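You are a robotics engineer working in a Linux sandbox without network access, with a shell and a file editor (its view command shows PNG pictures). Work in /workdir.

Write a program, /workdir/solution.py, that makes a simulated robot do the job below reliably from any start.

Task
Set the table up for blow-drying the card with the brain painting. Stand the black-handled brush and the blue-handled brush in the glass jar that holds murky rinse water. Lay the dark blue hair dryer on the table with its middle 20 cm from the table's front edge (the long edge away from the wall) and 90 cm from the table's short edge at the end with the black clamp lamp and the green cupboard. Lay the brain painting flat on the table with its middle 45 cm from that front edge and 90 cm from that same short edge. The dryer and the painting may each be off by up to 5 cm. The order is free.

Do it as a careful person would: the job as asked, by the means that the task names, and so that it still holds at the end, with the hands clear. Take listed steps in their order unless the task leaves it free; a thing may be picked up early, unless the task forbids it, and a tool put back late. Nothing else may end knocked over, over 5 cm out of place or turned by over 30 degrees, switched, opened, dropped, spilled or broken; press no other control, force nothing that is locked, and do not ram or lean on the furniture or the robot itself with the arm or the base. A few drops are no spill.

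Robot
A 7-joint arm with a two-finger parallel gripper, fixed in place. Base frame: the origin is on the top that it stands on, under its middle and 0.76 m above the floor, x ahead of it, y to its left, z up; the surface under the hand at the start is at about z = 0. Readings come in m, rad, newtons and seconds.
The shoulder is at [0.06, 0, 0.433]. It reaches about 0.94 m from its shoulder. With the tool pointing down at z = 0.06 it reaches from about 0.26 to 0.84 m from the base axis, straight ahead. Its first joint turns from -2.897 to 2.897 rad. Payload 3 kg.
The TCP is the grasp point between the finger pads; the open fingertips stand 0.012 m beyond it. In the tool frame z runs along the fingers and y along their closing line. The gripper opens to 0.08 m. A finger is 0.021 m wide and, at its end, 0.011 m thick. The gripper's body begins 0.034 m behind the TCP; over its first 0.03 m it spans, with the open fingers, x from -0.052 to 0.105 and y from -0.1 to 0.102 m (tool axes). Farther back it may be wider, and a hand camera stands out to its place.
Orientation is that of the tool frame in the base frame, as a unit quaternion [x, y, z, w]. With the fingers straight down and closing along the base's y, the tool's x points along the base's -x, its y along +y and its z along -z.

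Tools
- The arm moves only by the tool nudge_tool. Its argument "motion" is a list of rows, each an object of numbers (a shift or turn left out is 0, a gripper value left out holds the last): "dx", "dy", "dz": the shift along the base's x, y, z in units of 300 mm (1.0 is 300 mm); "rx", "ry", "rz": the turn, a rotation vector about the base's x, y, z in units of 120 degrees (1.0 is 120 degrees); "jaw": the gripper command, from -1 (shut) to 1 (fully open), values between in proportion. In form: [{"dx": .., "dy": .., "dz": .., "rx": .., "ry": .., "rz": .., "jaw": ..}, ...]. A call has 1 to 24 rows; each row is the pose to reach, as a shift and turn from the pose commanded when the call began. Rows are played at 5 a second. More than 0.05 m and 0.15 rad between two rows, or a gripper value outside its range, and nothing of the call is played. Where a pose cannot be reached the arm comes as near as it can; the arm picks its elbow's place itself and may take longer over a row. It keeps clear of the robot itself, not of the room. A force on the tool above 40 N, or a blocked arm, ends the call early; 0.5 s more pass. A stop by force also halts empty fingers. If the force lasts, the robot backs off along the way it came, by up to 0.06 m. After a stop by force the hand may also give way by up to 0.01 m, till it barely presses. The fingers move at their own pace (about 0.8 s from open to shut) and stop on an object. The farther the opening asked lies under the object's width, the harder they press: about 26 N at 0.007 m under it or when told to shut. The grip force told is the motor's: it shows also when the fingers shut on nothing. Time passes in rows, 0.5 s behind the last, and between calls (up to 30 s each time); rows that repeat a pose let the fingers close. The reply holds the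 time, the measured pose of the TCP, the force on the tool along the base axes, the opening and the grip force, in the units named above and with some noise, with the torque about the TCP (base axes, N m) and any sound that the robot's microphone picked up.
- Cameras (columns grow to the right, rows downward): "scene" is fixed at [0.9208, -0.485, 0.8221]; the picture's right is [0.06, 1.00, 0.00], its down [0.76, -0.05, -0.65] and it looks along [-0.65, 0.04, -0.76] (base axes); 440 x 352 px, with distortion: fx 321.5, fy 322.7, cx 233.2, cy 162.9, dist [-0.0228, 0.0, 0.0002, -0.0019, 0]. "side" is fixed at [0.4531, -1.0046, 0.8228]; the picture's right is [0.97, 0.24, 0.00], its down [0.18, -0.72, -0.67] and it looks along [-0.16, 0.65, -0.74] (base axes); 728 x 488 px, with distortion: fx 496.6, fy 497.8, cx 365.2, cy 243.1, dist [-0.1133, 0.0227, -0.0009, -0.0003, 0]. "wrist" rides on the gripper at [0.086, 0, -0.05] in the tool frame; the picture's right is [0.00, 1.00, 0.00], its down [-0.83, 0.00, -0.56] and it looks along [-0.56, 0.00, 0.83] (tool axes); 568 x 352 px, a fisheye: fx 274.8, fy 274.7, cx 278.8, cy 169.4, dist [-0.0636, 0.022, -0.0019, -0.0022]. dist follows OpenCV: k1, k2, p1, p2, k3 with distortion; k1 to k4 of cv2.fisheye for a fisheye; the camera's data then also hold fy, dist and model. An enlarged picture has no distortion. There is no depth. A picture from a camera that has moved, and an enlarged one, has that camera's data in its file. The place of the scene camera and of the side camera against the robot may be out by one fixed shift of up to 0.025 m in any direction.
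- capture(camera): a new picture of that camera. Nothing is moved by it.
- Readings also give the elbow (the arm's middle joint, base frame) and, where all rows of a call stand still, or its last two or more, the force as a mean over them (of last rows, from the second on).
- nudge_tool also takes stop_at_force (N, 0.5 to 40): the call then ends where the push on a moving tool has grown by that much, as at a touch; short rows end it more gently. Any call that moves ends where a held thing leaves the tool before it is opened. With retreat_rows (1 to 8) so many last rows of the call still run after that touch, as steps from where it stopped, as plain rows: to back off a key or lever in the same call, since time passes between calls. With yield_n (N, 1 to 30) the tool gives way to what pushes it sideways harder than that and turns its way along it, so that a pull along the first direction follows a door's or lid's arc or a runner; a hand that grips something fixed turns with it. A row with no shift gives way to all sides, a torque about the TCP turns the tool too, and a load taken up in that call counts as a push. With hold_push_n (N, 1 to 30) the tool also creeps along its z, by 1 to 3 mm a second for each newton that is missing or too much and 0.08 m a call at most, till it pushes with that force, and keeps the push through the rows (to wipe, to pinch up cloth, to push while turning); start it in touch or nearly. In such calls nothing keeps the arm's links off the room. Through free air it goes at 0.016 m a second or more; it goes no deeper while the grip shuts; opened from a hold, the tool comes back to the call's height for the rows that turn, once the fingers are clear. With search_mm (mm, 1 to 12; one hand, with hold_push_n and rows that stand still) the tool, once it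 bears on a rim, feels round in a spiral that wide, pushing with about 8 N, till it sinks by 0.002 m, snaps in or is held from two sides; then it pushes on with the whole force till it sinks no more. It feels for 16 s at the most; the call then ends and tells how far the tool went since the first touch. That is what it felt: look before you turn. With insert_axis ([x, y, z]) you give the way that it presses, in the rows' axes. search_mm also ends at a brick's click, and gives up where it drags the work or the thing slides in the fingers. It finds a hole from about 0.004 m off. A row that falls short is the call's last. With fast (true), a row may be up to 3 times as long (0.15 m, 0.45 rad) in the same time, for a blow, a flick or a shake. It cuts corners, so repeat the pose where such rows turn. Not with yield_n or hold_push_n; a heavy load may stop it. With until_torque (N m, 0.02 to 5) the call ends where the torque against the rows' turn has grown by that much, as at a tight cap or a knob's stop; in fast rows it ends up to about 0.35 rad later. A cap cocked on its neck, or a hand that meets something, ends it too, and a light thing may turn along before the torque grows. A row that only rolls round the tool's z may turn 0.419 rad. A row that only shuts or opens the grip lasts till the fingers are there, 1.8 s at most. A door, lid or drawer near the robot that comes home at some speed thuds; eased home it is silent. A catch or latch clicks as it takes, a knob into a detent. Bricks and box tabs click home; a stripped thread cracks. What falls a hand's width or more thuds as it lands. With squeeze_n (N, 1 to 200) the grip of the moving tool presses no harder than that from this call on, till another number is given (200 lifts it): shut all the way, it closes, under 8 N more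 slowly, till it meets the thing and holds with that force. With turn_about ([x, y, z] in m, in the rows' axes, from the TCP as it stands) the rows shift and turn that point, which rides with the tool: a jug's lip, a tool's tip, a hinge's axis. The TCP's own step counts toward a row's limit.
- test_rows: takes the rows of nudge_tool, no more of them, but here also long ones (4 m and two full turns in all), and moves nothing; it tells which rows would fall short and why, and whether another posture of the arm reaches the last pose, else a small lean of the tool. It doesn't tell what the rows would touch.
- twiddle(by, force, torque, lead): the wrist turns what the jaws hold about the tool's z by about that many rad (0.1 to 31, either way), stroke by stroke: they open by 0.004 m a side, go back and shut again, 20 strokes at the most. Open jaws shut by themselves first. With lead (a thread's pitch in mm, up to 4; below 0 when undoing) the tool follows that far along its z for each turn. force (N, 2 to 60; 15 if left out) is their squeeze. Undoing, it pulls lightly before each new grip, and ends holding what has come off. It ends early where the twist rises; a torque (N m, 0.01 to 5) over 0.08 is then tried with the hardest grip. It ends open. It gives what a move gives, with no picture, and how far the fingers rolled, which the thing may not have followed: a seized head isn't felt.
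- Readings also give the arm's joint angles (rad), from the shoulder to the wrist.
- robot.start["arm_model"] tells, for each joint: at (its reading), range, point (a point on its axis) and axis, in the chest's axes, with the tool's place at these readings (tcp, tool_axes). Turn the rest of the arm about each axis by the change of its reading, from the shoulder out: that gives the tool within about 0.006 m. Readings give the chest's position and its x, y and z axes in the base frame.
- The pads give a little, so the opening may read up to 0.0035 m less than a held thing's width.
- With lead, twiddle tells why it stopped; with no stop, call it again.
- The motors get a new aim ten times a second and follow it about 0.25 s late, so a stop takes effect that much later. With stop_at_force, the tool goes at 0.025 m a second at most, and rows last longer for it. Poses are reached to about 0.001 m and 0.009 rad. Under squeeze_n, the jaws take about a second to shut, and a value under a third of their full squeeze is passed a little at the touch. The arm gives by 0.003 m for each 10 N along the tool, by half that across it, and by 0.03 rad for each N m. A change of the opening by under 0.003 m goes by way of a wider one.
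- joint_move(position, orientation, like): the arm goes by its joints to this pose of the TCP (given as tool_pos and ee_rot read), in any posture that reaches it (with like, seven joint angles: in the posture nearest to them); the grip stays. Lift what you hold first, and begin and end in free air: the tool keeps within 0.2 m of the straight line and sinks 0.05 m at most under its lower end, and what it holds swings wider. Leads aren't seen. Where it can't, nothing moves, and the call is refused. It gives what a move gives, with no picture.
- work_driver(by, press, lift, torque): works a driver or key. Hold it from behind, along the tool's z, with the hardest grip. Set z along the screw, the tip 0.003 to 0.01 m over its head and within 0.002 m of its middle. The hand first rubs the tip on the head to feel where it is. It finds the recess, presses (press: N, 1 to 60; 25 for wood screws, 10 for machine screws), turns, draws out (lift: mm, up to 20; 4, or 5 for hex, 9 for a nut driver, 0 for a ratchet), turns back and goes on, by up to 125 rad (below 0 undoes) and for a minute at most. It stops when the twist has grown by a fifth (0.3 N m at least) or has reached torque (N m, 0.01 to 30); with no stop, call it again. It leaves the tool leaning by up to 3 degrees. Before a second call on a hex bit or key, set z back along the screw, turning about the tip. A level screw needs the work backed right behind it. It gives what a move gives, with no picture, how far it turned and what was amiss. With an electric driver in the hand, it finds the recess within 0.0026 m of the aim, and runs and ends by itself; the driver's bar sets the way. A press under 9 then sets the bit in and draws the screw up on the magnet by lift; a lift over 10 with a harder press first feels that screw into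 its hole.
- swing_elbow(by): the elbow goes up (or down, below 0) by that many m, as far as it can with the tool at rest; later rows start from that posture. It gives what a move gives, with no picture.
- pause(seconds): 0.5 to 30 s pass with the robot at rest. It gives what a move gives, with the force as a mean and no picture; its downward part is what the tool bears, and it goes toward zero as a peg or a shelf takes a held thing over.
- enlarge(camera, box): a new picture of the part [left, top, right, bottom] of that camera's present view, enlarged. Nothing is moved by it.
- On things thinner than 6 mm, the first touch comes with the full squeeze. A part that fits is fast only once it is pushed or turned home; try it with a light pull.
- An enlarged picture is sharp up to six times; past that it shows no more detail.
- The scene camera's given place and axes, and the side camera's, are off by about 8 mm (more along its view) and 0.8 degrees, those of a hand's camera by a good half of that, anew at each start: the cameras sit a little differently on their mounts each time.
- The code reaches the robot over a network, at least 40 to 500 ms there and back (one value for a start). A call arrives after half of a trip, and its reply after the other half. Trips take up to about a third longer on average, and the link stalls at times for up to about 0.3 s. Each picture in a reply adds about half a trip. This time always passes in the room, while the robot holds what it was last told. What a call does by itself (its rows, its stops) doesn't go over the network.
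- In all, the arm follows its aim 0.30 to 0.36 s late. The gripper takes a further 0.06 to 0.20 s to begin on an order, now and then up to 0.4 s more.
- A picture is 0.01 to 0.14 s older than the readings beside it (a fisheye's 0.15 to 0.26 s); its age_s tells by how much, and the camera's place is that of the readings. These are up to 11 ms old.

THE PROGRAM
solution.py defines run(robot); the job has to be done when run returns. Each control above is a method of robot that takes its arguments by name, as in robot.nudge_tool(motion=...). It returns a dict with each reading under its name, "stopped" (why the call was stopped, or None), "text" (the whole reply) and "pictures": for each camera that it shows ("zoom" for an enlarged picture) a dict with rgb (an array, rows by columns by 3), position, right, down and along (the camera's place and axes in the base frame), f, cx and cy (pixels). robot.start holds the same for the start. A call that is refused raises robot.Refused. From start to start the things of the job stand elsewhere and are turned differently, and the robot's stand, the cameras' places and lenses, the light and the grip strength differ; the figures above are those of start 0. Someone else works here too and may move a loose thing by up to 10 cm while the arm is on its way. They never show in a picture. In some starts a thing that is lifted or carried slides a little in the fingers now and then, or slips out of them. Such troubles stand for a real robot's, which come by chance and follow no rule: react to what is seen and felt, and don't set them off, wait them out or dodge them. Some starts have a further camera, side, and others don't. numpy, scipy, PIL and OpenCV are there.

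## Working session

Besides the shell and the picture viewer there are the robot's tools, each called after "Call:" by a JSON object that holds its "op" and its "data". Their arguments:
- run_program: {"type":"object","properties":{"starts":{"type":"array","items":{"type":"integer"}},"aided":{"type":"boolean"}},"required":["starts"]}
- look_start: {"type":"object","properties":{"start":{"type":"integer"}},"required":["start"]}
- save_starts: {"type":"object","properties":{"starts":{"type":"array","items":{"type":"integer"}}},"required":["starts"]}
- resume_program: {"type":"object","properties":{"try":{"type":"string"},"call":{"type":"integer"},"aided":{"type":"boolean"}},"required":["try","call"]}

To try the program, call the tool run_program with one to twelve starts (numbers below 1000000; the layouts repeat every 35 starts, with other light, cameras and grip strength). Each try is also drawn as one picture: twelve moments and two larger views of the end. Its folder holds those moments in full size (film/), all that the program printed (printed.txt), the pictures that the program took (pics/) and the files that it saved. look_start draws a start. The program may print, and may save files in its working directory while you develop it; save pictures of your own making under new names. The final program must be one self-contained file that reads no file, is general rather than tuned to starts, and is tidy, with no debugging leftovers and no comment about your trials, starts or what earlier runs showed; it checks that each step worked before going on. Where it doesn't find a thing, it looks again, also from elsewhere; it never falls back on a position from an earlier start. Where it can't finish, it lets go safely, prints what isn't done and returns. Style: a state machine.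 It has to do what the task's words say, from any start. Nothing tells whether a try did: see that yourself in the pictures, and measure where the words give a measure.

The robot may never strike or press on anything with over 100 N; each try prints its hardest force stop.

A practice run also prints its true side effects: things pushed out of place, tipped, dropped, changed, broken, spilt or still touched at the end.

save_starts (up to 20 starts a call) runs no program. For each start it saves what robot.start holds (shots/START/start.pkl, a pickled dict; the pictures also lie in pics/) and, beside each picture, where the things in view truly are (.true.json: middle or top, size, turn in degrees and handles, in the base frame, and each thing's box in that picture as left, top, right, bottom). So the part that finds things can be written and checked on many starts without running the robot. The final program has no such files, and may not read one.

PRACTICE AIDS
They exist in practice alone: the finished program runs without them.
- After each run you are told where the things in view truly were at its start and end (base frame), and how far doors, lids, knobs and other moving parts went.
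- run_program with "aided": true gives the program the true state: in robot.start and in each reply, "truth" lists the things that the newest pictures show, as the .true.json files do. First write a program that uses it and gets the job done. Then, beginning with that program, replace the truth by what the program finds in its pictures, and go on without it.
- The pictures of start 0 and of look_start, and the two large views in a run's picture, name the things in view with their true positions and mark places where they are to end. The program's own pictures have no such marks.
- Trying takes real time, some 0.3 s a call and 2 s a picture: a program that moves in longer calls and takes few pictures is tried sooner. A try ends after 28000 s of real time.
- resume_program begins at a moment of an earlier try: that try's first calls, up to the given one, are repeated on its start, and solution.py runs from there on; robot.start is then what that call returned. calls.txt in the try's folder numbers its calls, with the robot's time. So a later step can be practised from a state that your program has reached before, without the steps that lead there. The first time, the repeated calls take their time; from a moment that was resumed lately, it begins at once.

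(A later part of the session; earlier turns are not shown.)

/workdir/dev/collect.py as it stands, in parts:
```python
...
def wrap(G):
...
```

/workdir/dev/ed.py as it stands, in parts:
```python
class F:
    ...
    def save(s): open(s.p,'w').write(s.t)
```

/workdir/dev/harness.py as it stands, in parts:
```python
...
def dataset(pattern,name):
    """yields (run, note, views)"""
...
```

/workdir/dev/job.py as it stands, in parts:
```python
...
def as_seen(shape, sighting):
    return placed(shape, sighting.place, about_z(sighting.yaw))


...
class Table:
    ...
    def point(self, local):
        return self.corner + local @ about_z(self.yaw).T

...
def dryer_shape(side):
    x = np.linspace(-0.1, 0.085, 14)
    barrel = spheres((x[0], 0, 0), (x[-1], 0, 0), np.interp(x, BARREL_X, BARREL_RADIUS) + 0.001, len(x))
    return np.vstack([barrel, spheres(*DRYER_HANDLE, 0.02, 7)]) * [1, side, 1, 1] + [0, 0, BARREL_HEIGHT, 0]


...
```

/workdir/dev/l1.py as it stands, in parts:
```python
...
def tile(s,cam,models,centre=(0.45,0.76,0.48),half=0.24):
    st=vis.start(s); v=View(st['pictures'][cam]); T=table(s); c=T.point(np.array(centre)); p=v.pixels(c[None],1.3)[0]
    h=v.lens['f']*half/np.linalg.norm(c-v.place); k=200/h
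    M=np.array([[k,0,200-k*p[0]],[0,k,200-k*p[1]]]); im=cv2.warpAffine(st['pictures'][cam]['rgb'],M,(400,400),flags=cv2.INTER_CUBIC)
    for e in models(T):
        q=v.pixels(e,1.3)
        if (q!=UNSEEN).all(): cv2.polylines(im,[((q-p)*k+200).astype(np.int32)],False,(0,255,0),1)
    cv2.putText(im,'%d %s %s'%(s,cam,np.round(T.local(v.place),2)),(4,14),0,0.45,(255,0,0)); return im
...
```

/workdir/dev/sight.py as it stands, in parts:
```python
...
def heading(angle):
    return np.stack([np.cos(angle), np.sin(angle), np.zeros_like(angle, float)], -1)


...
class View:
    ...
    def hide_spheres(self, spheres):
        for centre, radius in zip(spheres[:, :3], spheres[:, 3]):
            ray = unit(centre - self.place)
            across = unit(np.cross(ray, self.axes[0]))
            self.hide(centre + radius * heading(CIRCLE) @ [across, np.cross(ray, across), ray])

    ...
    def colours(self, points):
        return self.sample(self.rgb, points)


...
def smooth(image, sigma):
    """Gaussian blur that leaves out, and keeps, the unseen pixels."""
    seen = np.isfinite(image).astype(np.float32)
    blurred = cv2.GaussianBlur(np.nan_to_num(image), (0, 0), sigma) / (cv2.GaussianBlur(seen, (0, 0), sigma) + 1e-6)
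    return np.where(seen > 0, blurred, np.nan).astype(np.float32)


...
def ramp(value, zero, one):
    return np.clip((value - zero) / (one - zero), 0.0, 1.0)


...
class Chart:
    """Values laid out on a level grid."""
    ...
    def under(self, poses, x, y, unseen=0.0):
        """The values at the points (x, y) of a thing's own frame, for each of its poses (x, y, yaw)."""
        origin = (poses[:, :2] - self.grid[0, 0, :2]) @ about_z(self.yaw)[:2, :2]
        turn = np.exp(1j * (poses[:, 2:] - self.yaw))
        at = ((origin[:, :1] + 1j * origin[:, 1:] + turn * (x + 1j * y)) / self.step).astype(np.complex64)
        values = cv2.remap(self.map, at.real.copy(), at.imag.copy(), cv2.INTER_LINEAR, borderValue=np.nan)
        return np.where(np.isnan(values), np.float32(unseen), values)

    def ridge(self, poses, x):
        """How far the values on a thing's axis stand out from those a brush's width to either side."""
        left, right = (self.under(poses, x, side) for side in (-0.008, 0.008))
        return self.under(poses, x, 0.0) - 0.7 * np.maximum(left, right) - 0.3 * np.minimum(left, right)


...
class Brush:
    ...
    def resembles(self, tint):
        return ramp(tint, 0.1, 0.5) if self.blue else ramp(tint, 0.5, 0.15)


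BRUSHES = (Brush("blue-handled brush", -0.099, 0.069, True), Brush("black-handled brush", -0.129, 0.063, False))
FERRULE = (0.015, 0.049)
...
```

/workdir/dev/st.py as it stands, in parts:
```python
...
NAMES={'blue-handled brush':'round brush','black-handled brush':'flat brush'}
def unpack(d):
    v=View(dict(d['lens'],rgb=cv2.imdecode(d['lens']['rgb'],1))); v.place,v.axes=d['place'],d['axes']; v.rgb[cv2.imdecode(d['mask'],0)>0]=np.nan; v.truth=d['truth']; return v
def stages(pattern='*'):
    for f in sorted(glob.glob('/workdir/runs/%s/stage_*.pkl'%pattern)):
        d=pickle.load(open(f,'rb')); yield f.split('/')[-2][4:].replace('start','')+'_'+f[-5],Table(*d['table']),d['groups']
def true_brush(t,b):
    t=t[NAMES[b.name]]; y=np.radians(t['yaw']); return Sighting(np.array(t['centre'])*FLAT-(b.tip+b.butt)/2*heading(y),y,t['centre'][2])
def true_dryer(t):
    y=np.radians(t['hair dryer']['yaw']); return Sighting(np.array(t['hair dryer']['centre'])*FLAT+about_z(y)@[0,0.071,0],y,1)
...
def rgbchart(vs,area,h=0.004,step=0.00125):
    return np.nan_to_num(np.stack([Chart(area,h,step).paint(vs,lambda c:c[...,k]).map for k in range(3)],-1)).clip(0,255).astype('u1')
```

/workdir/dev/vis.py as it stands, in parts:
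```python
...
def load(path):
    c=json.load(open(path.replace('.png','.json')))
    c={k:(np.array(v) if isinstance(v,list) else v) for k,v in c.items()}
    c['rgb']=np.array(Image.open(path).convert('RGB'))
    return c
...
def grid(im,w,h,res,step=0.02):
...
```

View /workdir/tmp/a.png

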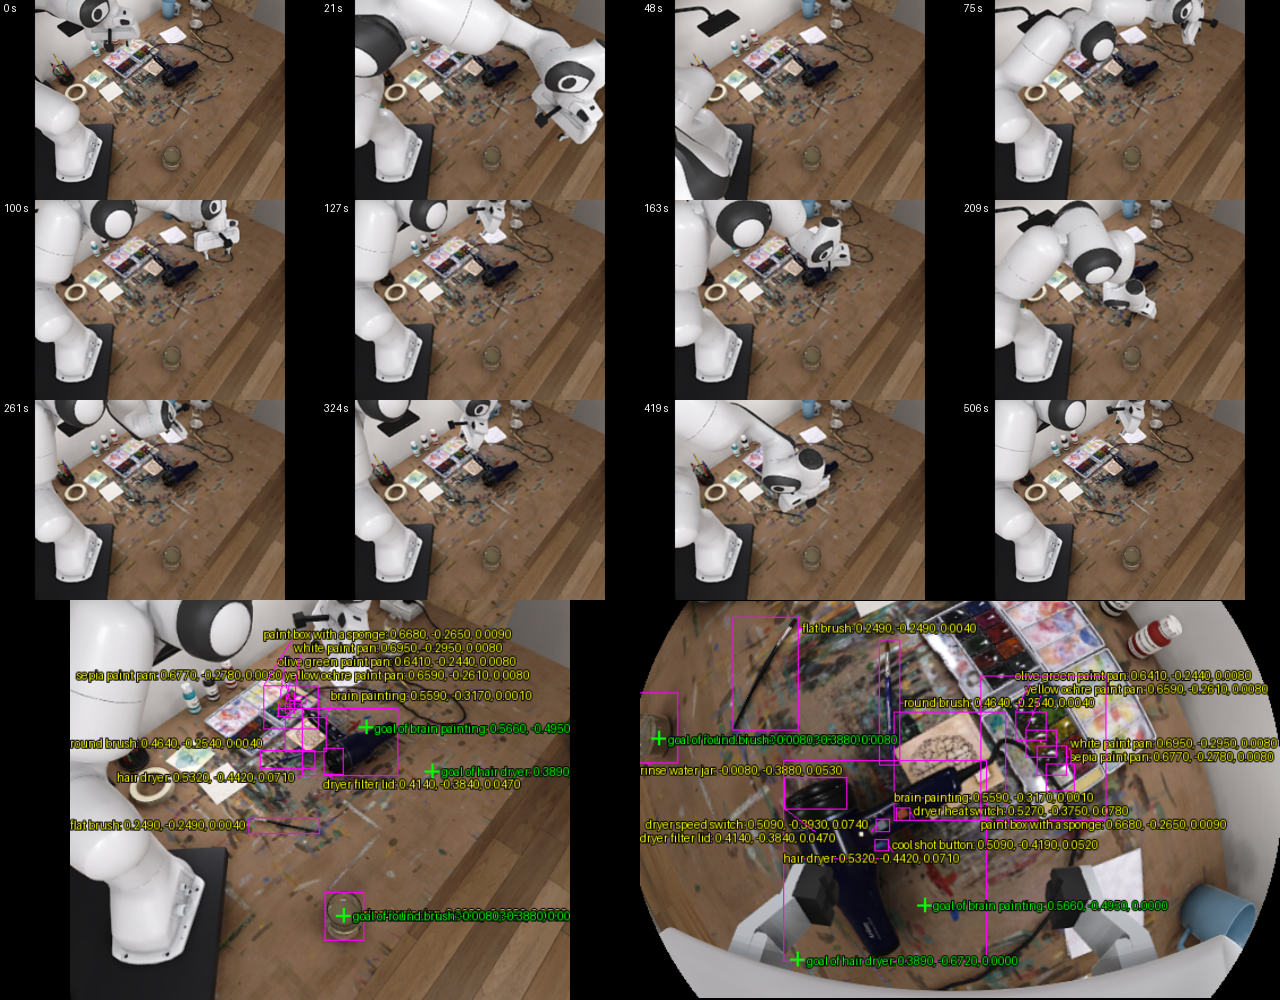

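```bash
cd /workdir/dev; (python3 s2.py '060_start50[0-5]' > ../tmp/a.txt & python3 s2.py '060_start5[01][016789]' > ../tmp/b.txt; wait); cat ../tmp/a.txt ../tmp/b.txt | sort -u | sed 's/look_/L/g; s/hover_/H/g; s/ 0\././g'
```

```text
500_0 card0.85 blue0.94 blac0.75 Lblue.97 Hblue.86 Lblac.74 Hblac.83 Lcard.83
500_1 card0.84 blue0.80 blac0.76 card1.85 blue1.83 blac1.76 Lblue.88 Hblue.51 Lblac.86 Hblac.90 Lcard.82
500_2 card0.84 blue0.64 blac0.43 Lblue.67 Hblue.74 Lblac.40 Hblac.37 Lcard.82
501_0 card0.79 blue0.88 blac0.74 Lblue.74 Hblue 1.00 Lblac.71 Hblac.50 Lcard.85
501_1 card0.77 blue0.99 blac0.47 card1.83 blue1.97 blac1.47 Lblue.98 Hblue.99 Lblac.47 Hblac.60 Lcard.84
501_2 card0.83 blue0.46 blac0.70 Lblue.46 Hblue.55 Lblac.81 Hblac.57 Lcard.82
502_0 card0.79 blue0.88 blac0.67 Lblue.97 Hblue.99 Lblac.68 Hblac.61 Lcard.83
502_1 card0.83 blue0.75 blac0.66 card1.85 blue1.71 blac1.60 Lblue.74 Hblue.74 Lblac.64 Hblac.62 Lcard.87
502_2 card0.78 blue0.97 blac0.60 Lblue.93 Hblue.65 Lblac.58 Hblac.59 Lcard.87
503_0 card0.65 blue0.84 blac0.49 Lblue.97 Hblue.70 Lblac.48 Hblac.44 Lcard.67
503_1 card0.70 blue0.34 blac0.65 card1.67 blue1.41 blac1.63 Lblue.41 Hblue.29! Lblac.62 Hblac.65 Lcard.65
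503_2 card0.69 blue0.33 blac0.67 Lblue.40 Hblue.34 Lblac.82 Hblac.60 Lcard.68
504_0 card0.84 blue0.96 blac0.55! Lblue.95 Hblue 1.00 Lblac.56 Hblac.47 Lcard.84
504_1 card0.78 blue0.27! blac0.83 card1.82 blue1.21! blac1.76 Lblue.22! Hblue.33! Lblac.78 Hblac.88 Lcard.80
504_2 card0.83 blue0.91 blac0.64 Lblue.94 Hblue.90 Lblac.82 Hblac.93 Lcard.83
505_0 card0.85 blue0.97 blac0.48 Lblue.97 Hblue.88 Lblac.59 Hblac.86 Lcard.83
505_1 card0.84 blue0.38 blac0.62 card1.85 blue1.37 blac1.53 Lblue.44 Hblue.42 Lblac.68 Hblac.70 Lcard.84
505_2 card0.75 blue0.87 blac0.62 Lblue.92 Hblue.78 Lblac.44 Hblac.45 Lcard.76
506_0 card0.84 blue0.99 blac0.75 Lblue.92 Hblue.63 Lblac.86 Hblac.82 Lcard.82 Hcard.80
506_1 card0.77 blue0.76 blac0.63 card1.78 blue1.73 blac1.68 Lblue.82 Hblue.87 Lblac.72 Hblac.81 Lcard.79 Hcard.75
506_2 card0.74 blue0.59 blac0.77 Lblue.65 Hblue.34 Lblac.78 Hblac.87 Lcard.80 Hcard.81
507_0 card0.81 blue0.90 blac0.65 Lblue.97 Hblue 1.00 Lblac.72 Hblac.64 Lcard.84 Hcard.81
507_1 card0.73 blue0.89 blac0.67 card1.87 blue1.85 blac1.55 Lblue.95 Hblue.97 Lblac.62 Hblac.65 Lcard.83 Hcard.82
507_2 card0.76 blue0.81 blac0.43 Lblue.86 Hblue.89 Lblac.51 Hblac.50 Lcard.85 Hcard.88
508_0 card0.83 blue0.90 blac0.64 Lblue.94 Hblue.78 Lblac.51 Hblac.39 Lcard.86
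508_1 card0.84 blue0.66 blac0.45 card1.85 blue1.62 blac1.40 Lblue.60 Hblue.61 Lblac.56 Hblac.50 Lcard.86
508_2 card0.78 blue0.70 blac0.54 Lblue.70 Hblue.72 Lblac.43 Hblac.46 Lcard.82
509_0 card0.85 blue0.92 blac0.70 Lblue.89 Hblue.66 Lblac.76 Hblac.86 Lcard.84 Hcard.74
509_1 card0.72 blue0.84 blac0.68 card1.76 blue1.85 blac1.59 Lblue.77 Hblue.91 Lblac.62 Hblac.56 Lcard.72 Hcard.72
509_2 card0.80 blue0.66 blac0.26 Lblue.48 Hblue.75 Lblac.31 Hblac.39 Lcard.82 Hcard.79
510_0 card0.80 blue0.97 blac0.62 Lblue.98 Hblue.94 Lblac.81 Hblac.83 Lcard.85 Hcard.80
510_1 card0.85 blue0.94 blac0.44 card1.85 blue1.93 blac1.45 Lblue.98 Hblue.97 Lblac.50 Hblac.41 Lcard.84 Hcard.87
510_2 card0.78 blue0.96 blac0.50 Lblue.97 Hblue.97 Lblac.50 Hblac.59 Lcard.81 Hcard.82
511_0 card0.48 blue0.96 blac0.83 Lblue.95 Hblue 1.00 Lblac.88 Hblac.97 Lcard.67
511_1 card0.44 blue0.66 blac0.81 card1.53 blue1.68 blac1.85 Lblue.69 Hblue.74 Lblac.92 Hblac.95 Lcard.66
511_2 card0.45 blue0.79 blac0.81 Lblue.86 Hblue.92 Lblac.90 Hblac.97 Lcard.68
```

```bash
cd /workdir/dev; cat > s4.py <<'E'
from st import *
key=sys.argv[1]; want=sys.argv[2].split(','); b=[b for b in BRUSHES if b.name[:4]==key][0]; rows=[]
for name,T,G in stages('*'):
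    if name not in want: continue
    row=[]
    for k in ('look_'+key,'hover_'+key):
        vs=[unpack(d) for d in G[k]][-1:]; tb=true_brush(vs[-1].truth,b)
        im=rgbchart(vs,(tb.place-0.025*heading(tb.yaw),tb.yaw,0.125,0.016),0.004,0.0004); im=(255*(im/255)**0.75).astype('u1'); cv2.putText(im,name,(2,12),0,0.4,(255,255,0)); row.append(im)
    rows.append(np.hstack(row))
Image.fromarray(np.vstack(rows)).save('../tmp/%s.png'%sys.argv[3])
E
python3 s4.py blue 454_0,454_2,447_2,501_2,503_1,503_2,504_1,505_1,506_2,509_2,500_0,508_1 a; python3 s4.py blac 447_0,454_1,500_2,501_1,503_0,504_0,505_2,507_2,508_0,509_2,510_1,511_0 b
```

```text
(no output)
```

View /workdir/tmp/a.png

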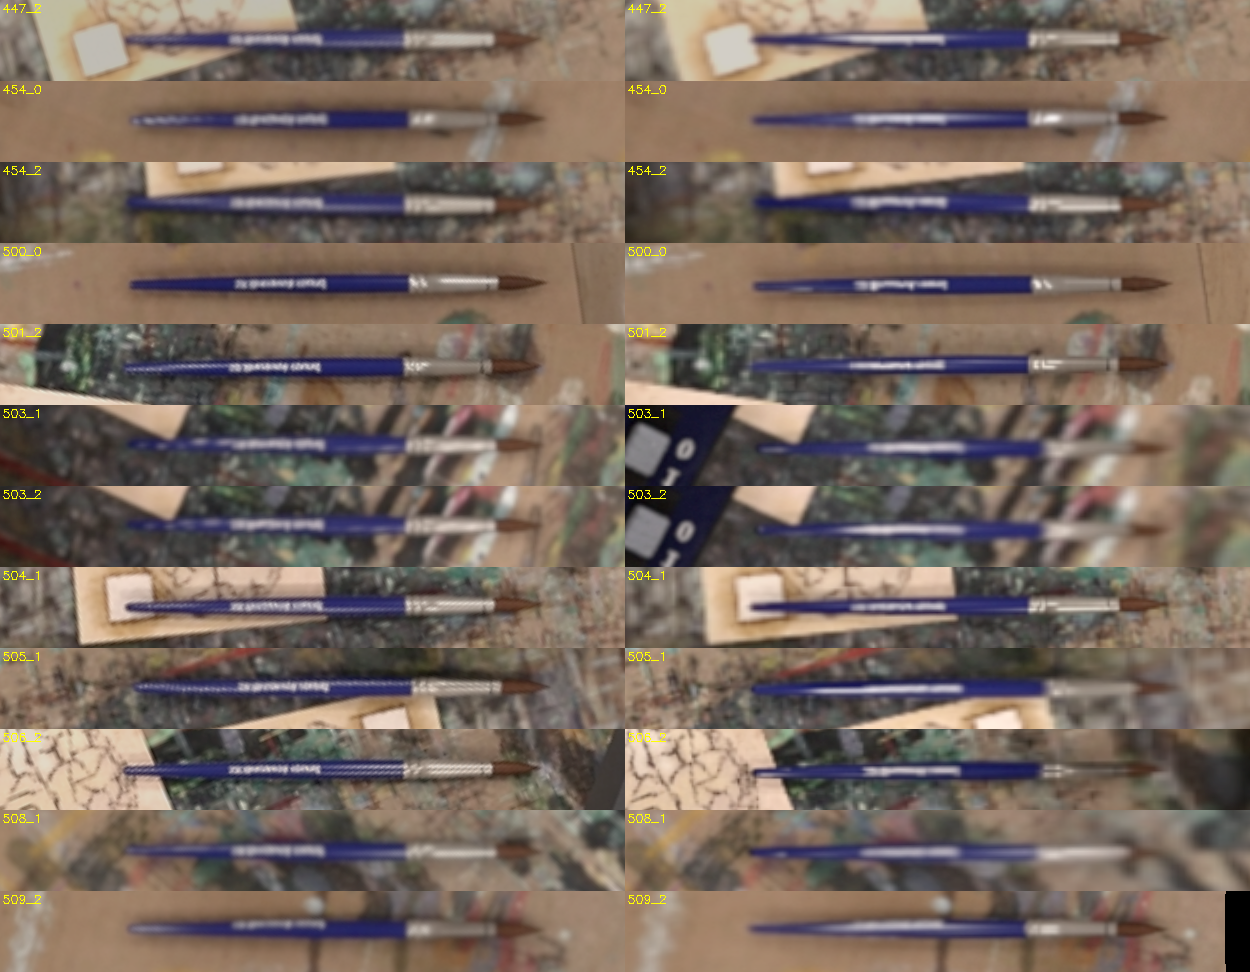

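View /workdir/tmp/b.png

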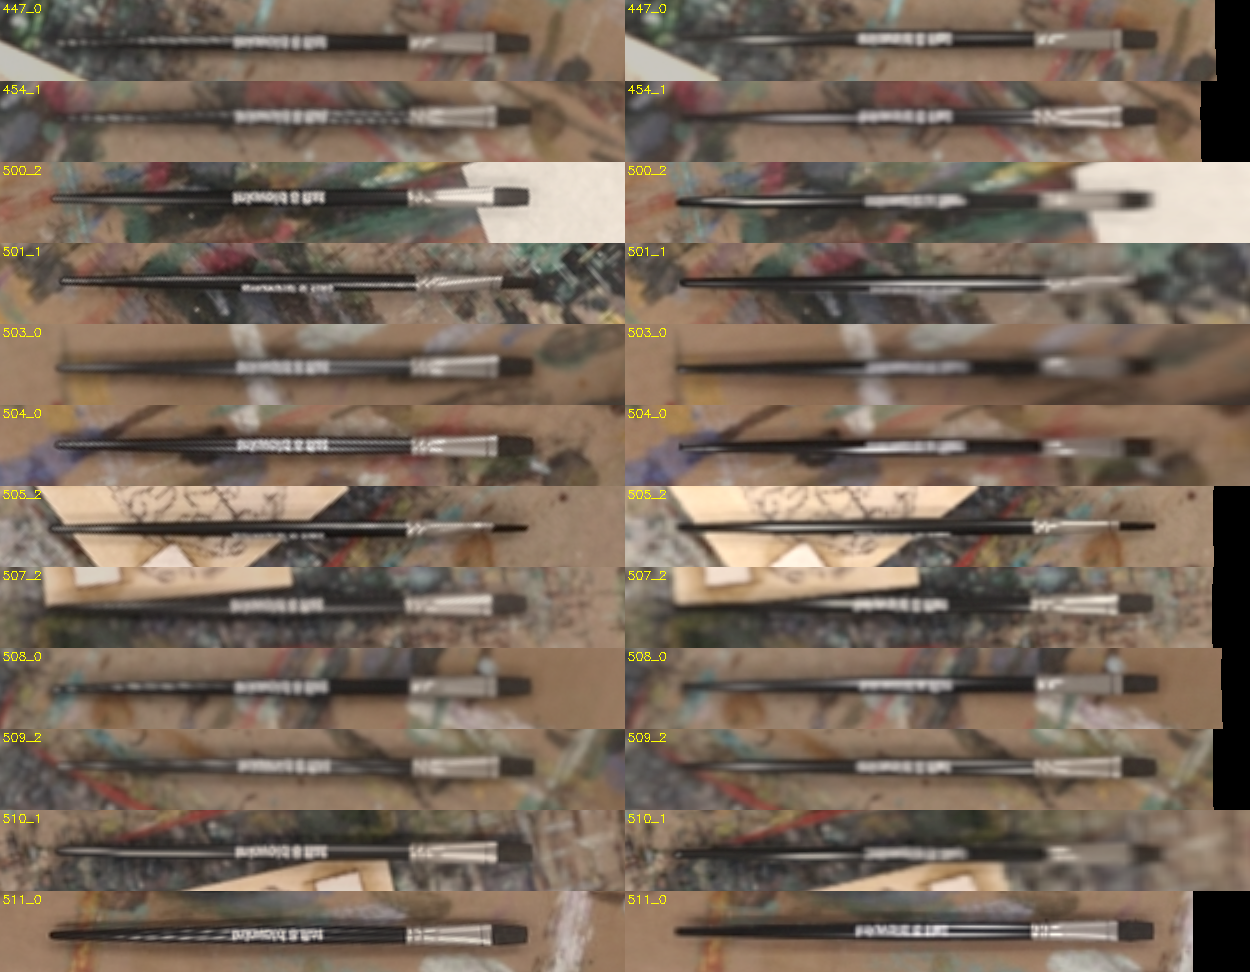

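```bash
cd /workdir/dev; free -g | head -2; cat > samples.py <<'E'
from st import *
import harness,os
def brush_samples(run):
    """yields (name, kind, brush, views, area, true sighting or None)"""
    if glob.glob('/workdir/runs/%s/stage_0.pkl'%run):
        for name,T,G in stages(run):
            for k,g in G.items():
                if k.startswith('wide') or k.endswith('card'): continue
                vs=[unpack(d) for d in g]; t=vs[-1].truth
                for b in BRUSHES:
                    tb=true_brush(t,b)
                    moved=any(NAMES[b.name] in v.truth and np.linalg.norm(true_brush(v.truth,b).place-tb.place)>0.004 for v in vs)
                    if k.startswith('close'):
                        if moved: continue
                        for v in vs: v.hide_spheres(as_seen(dryer_shape(1),true_dryer(t)))
                        yield name+k[-1],'survey',b,vs,(T.point([0.78,0.3,0]),T.yaw,0.52,0.33),tb
                    elif k[-4:]==b.name[:4] and not moved: yield name,k[:-5],b,vs,(tb.place,0.,*[0.28 if k[0]=='l' else 0.24]*2),tb
    else:
        for r,n,vs in harness.dataset(run,'find_brush'):
            b=[x for x in BRUSHES if x.name==n['args'][0]][0]
            if NAMES[b.name] not in n['truth'] or n.get('held'): continue
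            tb=true_brush(n['truth'],b)
            yield r[:3]+'s'+r[9:]+'c%d'%n['call'],{1:'hover',2:'look'}.get(len(vs),'survey'),b,vs,n['area'],tb
def all_runs():
    return sorted({p.split('/')[-2] for p in glob.glob('/workdir/runs/*/rec.pkl')+glob.glob('/workdir/runs/*/stage_0.pkl')})[::-1]
if __name__=='__main__':
    import collections
    for r in all_runs():
        if os.path.exists('/workdir/runs/%s/rec.pkl'%r):
            d=pickle.load(open('/workdir/runs/%s/rec.pkl'%r,'rb')); ns=[n for n in d.get('notes',[]) if n['name']=='find_brush']
            print(r[:3]+'s'+r[9:],len(ns),sum(bool(n['truth']) for n in ns),sum(n['name']=='find_card' for n in d.get('notes',[])),end=' | ')
E
python3 samples.py
```

```text
               total        used        free      shared  buff/cache   available
Mem:               3           0           3           0           0           3
051s436 4 4 5 | 048s426 5 5 5 | 048s425 7 7 6 | 046s65 7 7 6 | 046s30 7 7 7 | 046s101 6 6 6 | 045s380 6 6 6 | 045s31 6 6 6 | 045s23 7 7 6 | 045s2 7 7 6 | 045s0 6 6 6 | 044s399 6 6 6 | 044s27 5 5 6 | 043s406 6 6 6 | 043s255 4 4 6 | 043s201 4 4 5 | 043s14 7 7 5 | 042s411 4 4 5 | 042s409 4 4 5 | 042s388 8 8 7 | 038s319 7 7 6 | 032s93 6 6 6 | 032s92 6 6 6 | 032s90 4 4 5 | 032s72 6 6 6 | 032s101 6 6 6 | 032s100 11 11 7 | 022s80 6 6 6 | 018s60 4 4 7 | 018s34 6 6 6 | 018s33 6 6 6 | 018s32 4 4 5 | 018s29 4 4 5 | 018s27 4 4 5 | 017s46 6 6 6 | 017s26 7 7 6 | 017s24 4 4 5 | 017s21 8 8 7 | 017s19 4 4 5 | 017s18 4 4 5 | 017s17 7 7 6 | 017s16 4 4 5 | 016s9 4 4 6 | 016s8 4 4 5 | 016s6 4 4 5 | 016s15 4 4 6 | 016s14 8 8 6 | 016s13 4 4 5 | 016s12 9 9 7 | 015s65 8 8 7 | 015s55 4 4 5 | 015s37 6 6 6 | 014s5 6 6 4 | 014s31 9 9 6 | 014s30 9 9 5 | 014s23 6 6 6 | 011s7 11 11 5 | 011s5 14 14 6 | 011s2 12 12 6 | 011s0 10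 10 5 | 010s0 0 0 0 | 
```

```bash
cd /workdir/dev; mkdir -p ../tmp/pat; cat > s5.py <<'E'
from samples import *
import time
STEP=0.00125; PX=np.arange(-140,81)*STEP; PY=np.arange(-16,17)*STEP
def opened(c): return cv2.morphologyEx(np.nan_to_num(c,nan=255.0),cv2.MORPH_OPEN,np.ones((5,5))).mean(-1)/255+0*c[...,0]
FE=[lacquer,navy,metal,hair,lambda c:c[...,0]/255,lambda c:c[...,1]/255,lambda c:c[...,2]/255,opened]
def paint_all(vs,area):
    C=[Chart(area,0.004,STEP) for f in FE]; grid=C[0].grid; tot=np.zeros((len(FE),*grid.shape[:2]),'f4'); W=np.zeros(grid.shape[:2],'f4')
    for v in vs:
        c=v.colours(grid); rays=v.place-grid; w=(np.isfinite(c[...,0])*(v.lens['f']*rays[...,2]**2/np.linalg.norm(rays,axis=-1)**3)**2).astype('f4'); W+=w
        for k,f in enumerate(FE): tot[k]+=w*np.nan_to_num(f(c))
    for k,c in enumerate(C): c.map=np.where(W>0,tot[k]/(W+1e-9),np.nan).astype('f4')
    return C
def scores(C,brush,poses):
    dark,blue,bright,hairy=C[:4]
    shaft=np.linspace(brush.butt+0.008,FERRULE[0]-0.003,16); let=(shaft>-0.06)&(shaft<-0.01); arc=np.exp(1j*np.linspace(-1.1,1.1,9))
    handle=dark.ridge(poses,shaft); handle[:,let]=np.maximum(handle[:,let],bright.ridge(poses,shaft[let])); handle=handle.mean(1).clip(0)
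    whole=dark.under(poses,shaft[~let],0.0).mean(1); fx=np.linspace(FERRULE[0]+0.002,FERRULE[1]-0.002,6)
    fer=bright.ridge(poses,fx).mean(1).clip(0); fon=bright.under(poses,fx,0.0).mean(1)
    br=hairy.under(poses,np.linspace(FERRULE[1]+0.004,brush.tip-0.006,2),0.0).mean(1)
    beyond=np.min([np.ptp(dark.under(poses,brush.butt-r*arc.real,r*arc.imag),1) for r in (0.01,0.018,0.026)],0); end=ramp(beyond,0.25,0.6)
    col=brush.resembles(blue.under(poses,shaft[2:],0.0).mean(1))
    cur=col*whole*handle**0.8*fer**0.5*(0.5+0.5*br)*(1-(0.2 if brush.blue else 0.45)*end)
    if brush.blue: return np.array([cur,blue.ridge(poses,shaft).mean(1)*(1+0.3*fon),blue.under(poses,shaft,0.0).mean(1)*(0.3+fon)*(0.5+br)])
    return np.array([cur,col*whole*handle*(0.3+fon)*(0.5+br),col*whole**2*fon*br*(0.2+handle)*(1-0.3*end)])
def patch(C,pose):
    x,y=(a.ravel() for a in np.meshgrid(PX,PY))
    p=np.stack([c.under(np.array([pose]),x,y,np.nan).reshape(len(PY),len(PX)) for c in C],-1)
    return np.where(np.isnan(p),255,(p*254).clip(0,254).round()).astype('u1')
if __name__=='__main__':
  for run in all_runs()[int(sys.argv[1])::2]:
    f='/workdir/tmp/pat/%s.pkl'%run
    if os.path.exists(f): continue
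    out=[]
    try:
      for name,kind,b,vs,area,tb in brush_samples(run):
        C=paint_all(vs,area); dark,blue=C[:2]
        lines=(dark.map-smooth(dark.map,5)>0.15)&(dark.map>0.5)
        if b.blue: lines|=blue.map-smooth(blue.map,5)>0.2
        seeds=dark.grid[::3,::3,:2][lines[::3,::3]]; yaws=np.radians(np.arange(0,360,4))
        P=np.column_stack([np.repeat(seeds,len(yaws),0),np.tile(yaws,len(seeds))]); neg=[]
        tp=np.array([*tb.place[:2],tb.yaw]); near=lambda P,q,d,a:(np.linalg.norm(P[:,:2]-q[:2],axis=1)<d)&(np.abs(wrap(P[:,2]-q[2]))<a)
        if len(P):
            S=np.concatenate([scores(C,b,P[i:i+8000]) for i in range(0,len(P),8000)],1); ok=~near(P,tp,0.02,0.25)
            for k in range(5):
                for s in S:
                    i=np.argmax(np.where(ok,s,-1)); neg.append(P[i]); ok&=~near(P,P[i],0.012,0.2)
        out.append(dict(name=name,kind=kind,blue=b.blue,z=tb.score,poses=np.array([tp]+neg),patches=np.array([patch(C,p) for p in [tp]+neg])))
    except Exception as e: print(run,repr(e))
    pickle.dump(out,open(f,'wb'))
E
(timeout 570 python3 s5.py 0 & timeout 570 python3 s5.py 1; wait); ls ../tmp/pat | wc -l; du -sh ../tmp/pat
```

```text
66
515M	../tmp/pat
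```

```bash
cd /workdir/dev; (timeout 570 python3 s5.py 0 & timeout 570 python3 s5.py 1; wait); ls ../tmp/pat | wc -l; cat > pt.py <<'E'
from st import *
from s5 import PX,PY,STEP
import sight
class PC(Chart):
    """many patches stacked in one map; pose y carries the patch's offset"""
    def __init__(s,maps):
        s.map=np.ascontiguousarray(maps.reshape(-1,len(PX))); s.step=STEP; s.yaw=0.0; s.grid=np.array([[[PX[0],PY[0],0.0]]])
H=len(PY)*STEP
def load(blue):
    out=[]
    for f in sorted(glob.glob('/workdir/tmp/pat/*.pkl')):
        out+=[s for s in pickle.load(open(f,'rb')) if s['blue']==blue]
    for s in out:
        p=s['patches'][0]; b=BRUSHES[0 if blue else 1]
        s['vis']=(p[16,(PX>b.butt)&(PX<b.tip),0]!=255).mean(); s['pos']=s['vis']>0.9 and s['z']<0.012
    return out
def charts(patches):
    p=np.where(patches==255,np.nan,patches/np.float32(254)).astype('f4')
    return [PC(p[...,k]) for k in range(p.shape[-1])]
STEPS=np.array(list(itertools.product((0,-1,1),repeat=3)))
def refine(score,n):
    """best pose in each of n patches"""
    base=np.column_stack([np.zeros(n),np.arange(n)*H,np.zeros(n)]); d=np.zeros((n,3))
    for scale in (1.5,1,1,.5,.5,.25):
        t=(d[:,None]+scale*STEPS*[0.002,0.0015,0.02]).clip([-.008,-.005,-.05],[.008,.005,.05])
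        sc=score((t+base[:,None]).reshape(-1,3)).reshape(n,-1); d=t[np.arange(n),sc.argmax(1)]
    return d+base,sc.max(1)
def evaluate(S,make,b):
    """make(charts,b) -> score(poses)"""
    for i in range(0,len(S),20):
        ch=S[i:i+20]; P=np.concatenate([s['patches'] for s in ch]); poses,sc=refine(make(charts(P),b),len(P)); k=0
        for s in ch: n=len(s['patches']); s['sc']=sc[k:k+n]; s['fit']=poses[k:k+n]-np.outer(np.arange(k,k+n),[0,H,0]); k+=n
def report(S,label=''):
    t=np.array([s['sc'][0] for s in S if s['pos']]); f=np.array([s['sc'][1:].max(initial=0) for s in S]); fp=np.array([s['sc'][1:].max(initial=0) for s in S if s['pos']])
    e=np.abs(np.array([s['fit'][0] for s in S if s['pos']]))*[1000,1000,57]
    print(label,len(t),'true 0,1,3,10,50%',np.percentile(t,[0,1,3,10,50]).round(2),'false 50,90,97,99,100%',np.percentile(f,[50,90,97,99,100]).round(2),'wrong argmax',(fp>t).sum(),'err95',np.percentile(e,95,axis=0).round(1))
def gallery(items,out):
    ims=[]
    for s,k in items:
        p=s['patches'][k][...,4:7]; im=cv2.resize((255*(np.where(p==255,0,p)/254)**0.75).astype('u1'),None,fx=2,fy=2,interpolation=cv2.INTER_CUBIC)
        cv2.putText(im,'%s %s %.2f'%(s['name'],s['kind'][0],s['sc'][k]),(2,10),0,0.35,(255,255,0)); ims.append(im)
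    while len(ims)%3: ims.append(0*ims[0])
    Image.fromarray(np.vstack([np.hstack(ims[i:i+3]) for i in range(0,len(ims),3)])).save('/workdir/tmp/%s.png'%out)
def worst(S,out,n=18):
    lo=sorted([s for s in S if s['pos']],key=lambda s:s['sc'][0])[:n]; hi=sorted([s for s in S if len(s['sc'])>1],key=lambda s:-s['sc'][1:].max())[:n]
    gallery([(s,0) for s in lo]+[(s,1+s['sc'][1:].argmax()) for s in hi],out)
def current(C,brush):
    dark,blue,bright,hairy=C[:4]
    shaft=np.linspace(brush.butt+0.008,FERRULE[0]-0.003,16); lettering=(shaft>-0.06)&(shaft<-0.01); arc=np.exp(1j*np.linspace(-1.1,1.1,9))
    def match(poses):
        handle = dark.ridge(poses, shaft)
        handle[:, lettering] = np.maximum(handle[:, lettering], bright.ridge(poses, shaft[lettering]))
        whole = dark.under(poses, shaft[~lettering], 0.0).mean(1)
        ferrule = bright.ridge(poses, np.linspace(FERRULE[0] + 0.002, FERRULE[1] - 0.002, 6)).mean(1)
        bristles = hairy.under(poses, np.linspace(FERRULE[1] + 0.004, brush.tip - 0.006, 2), 0.0).mean(1)
        beyond = np.min([np.ptp(dark.under(poses, brush.butt - reach * arc.real, (reach * arc.imag).clip(-.015,.015)), 1) for reach in (0.01, 0.018, 0.026)], 0)
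        colour = brush.resembles(blue.under(poses, shaft[2:], 0.0).mean(1))
        return (colour * whole * handle.mean(1).clip(0) ** 0.8 * ferrule.clip(0) ** 0.5 * (0.5 + 0.5 * bristles) * (1 - (0.2 if brush.blue else 0.45) * ramp(beyond, 0.25, 0.6)))
    return match
if __name__=='__main__':
    for b in BRUSHES:
        S=load(b.blue); evaluate(S,current,b); report(S,b.name); worst(S,'a' if b.blue else 'b',21)
E
time python3 pt.py
```

```text
75
blue-handled brush 313 true 0,1,3,10,50% [0.25 0.32 0.4  0.58 0.86] false 50,90,97,99,100% [0.35 0.49 0.53 0.55 0.57] wrong argmax 1 err95 [4.  1.9 0.9]
black-handled brush 310 true 0,1,3,10,50% [0.24 0.3  0.36 0.44 0.64] false 50,90,97,99,100% [0.25 0.35 0.44 0.49 0.59] wrong argmax 3 err95 [4.  2.3 1.3]
real	0m22.702s
user	0m16.563s
sys	0m6.952s
```

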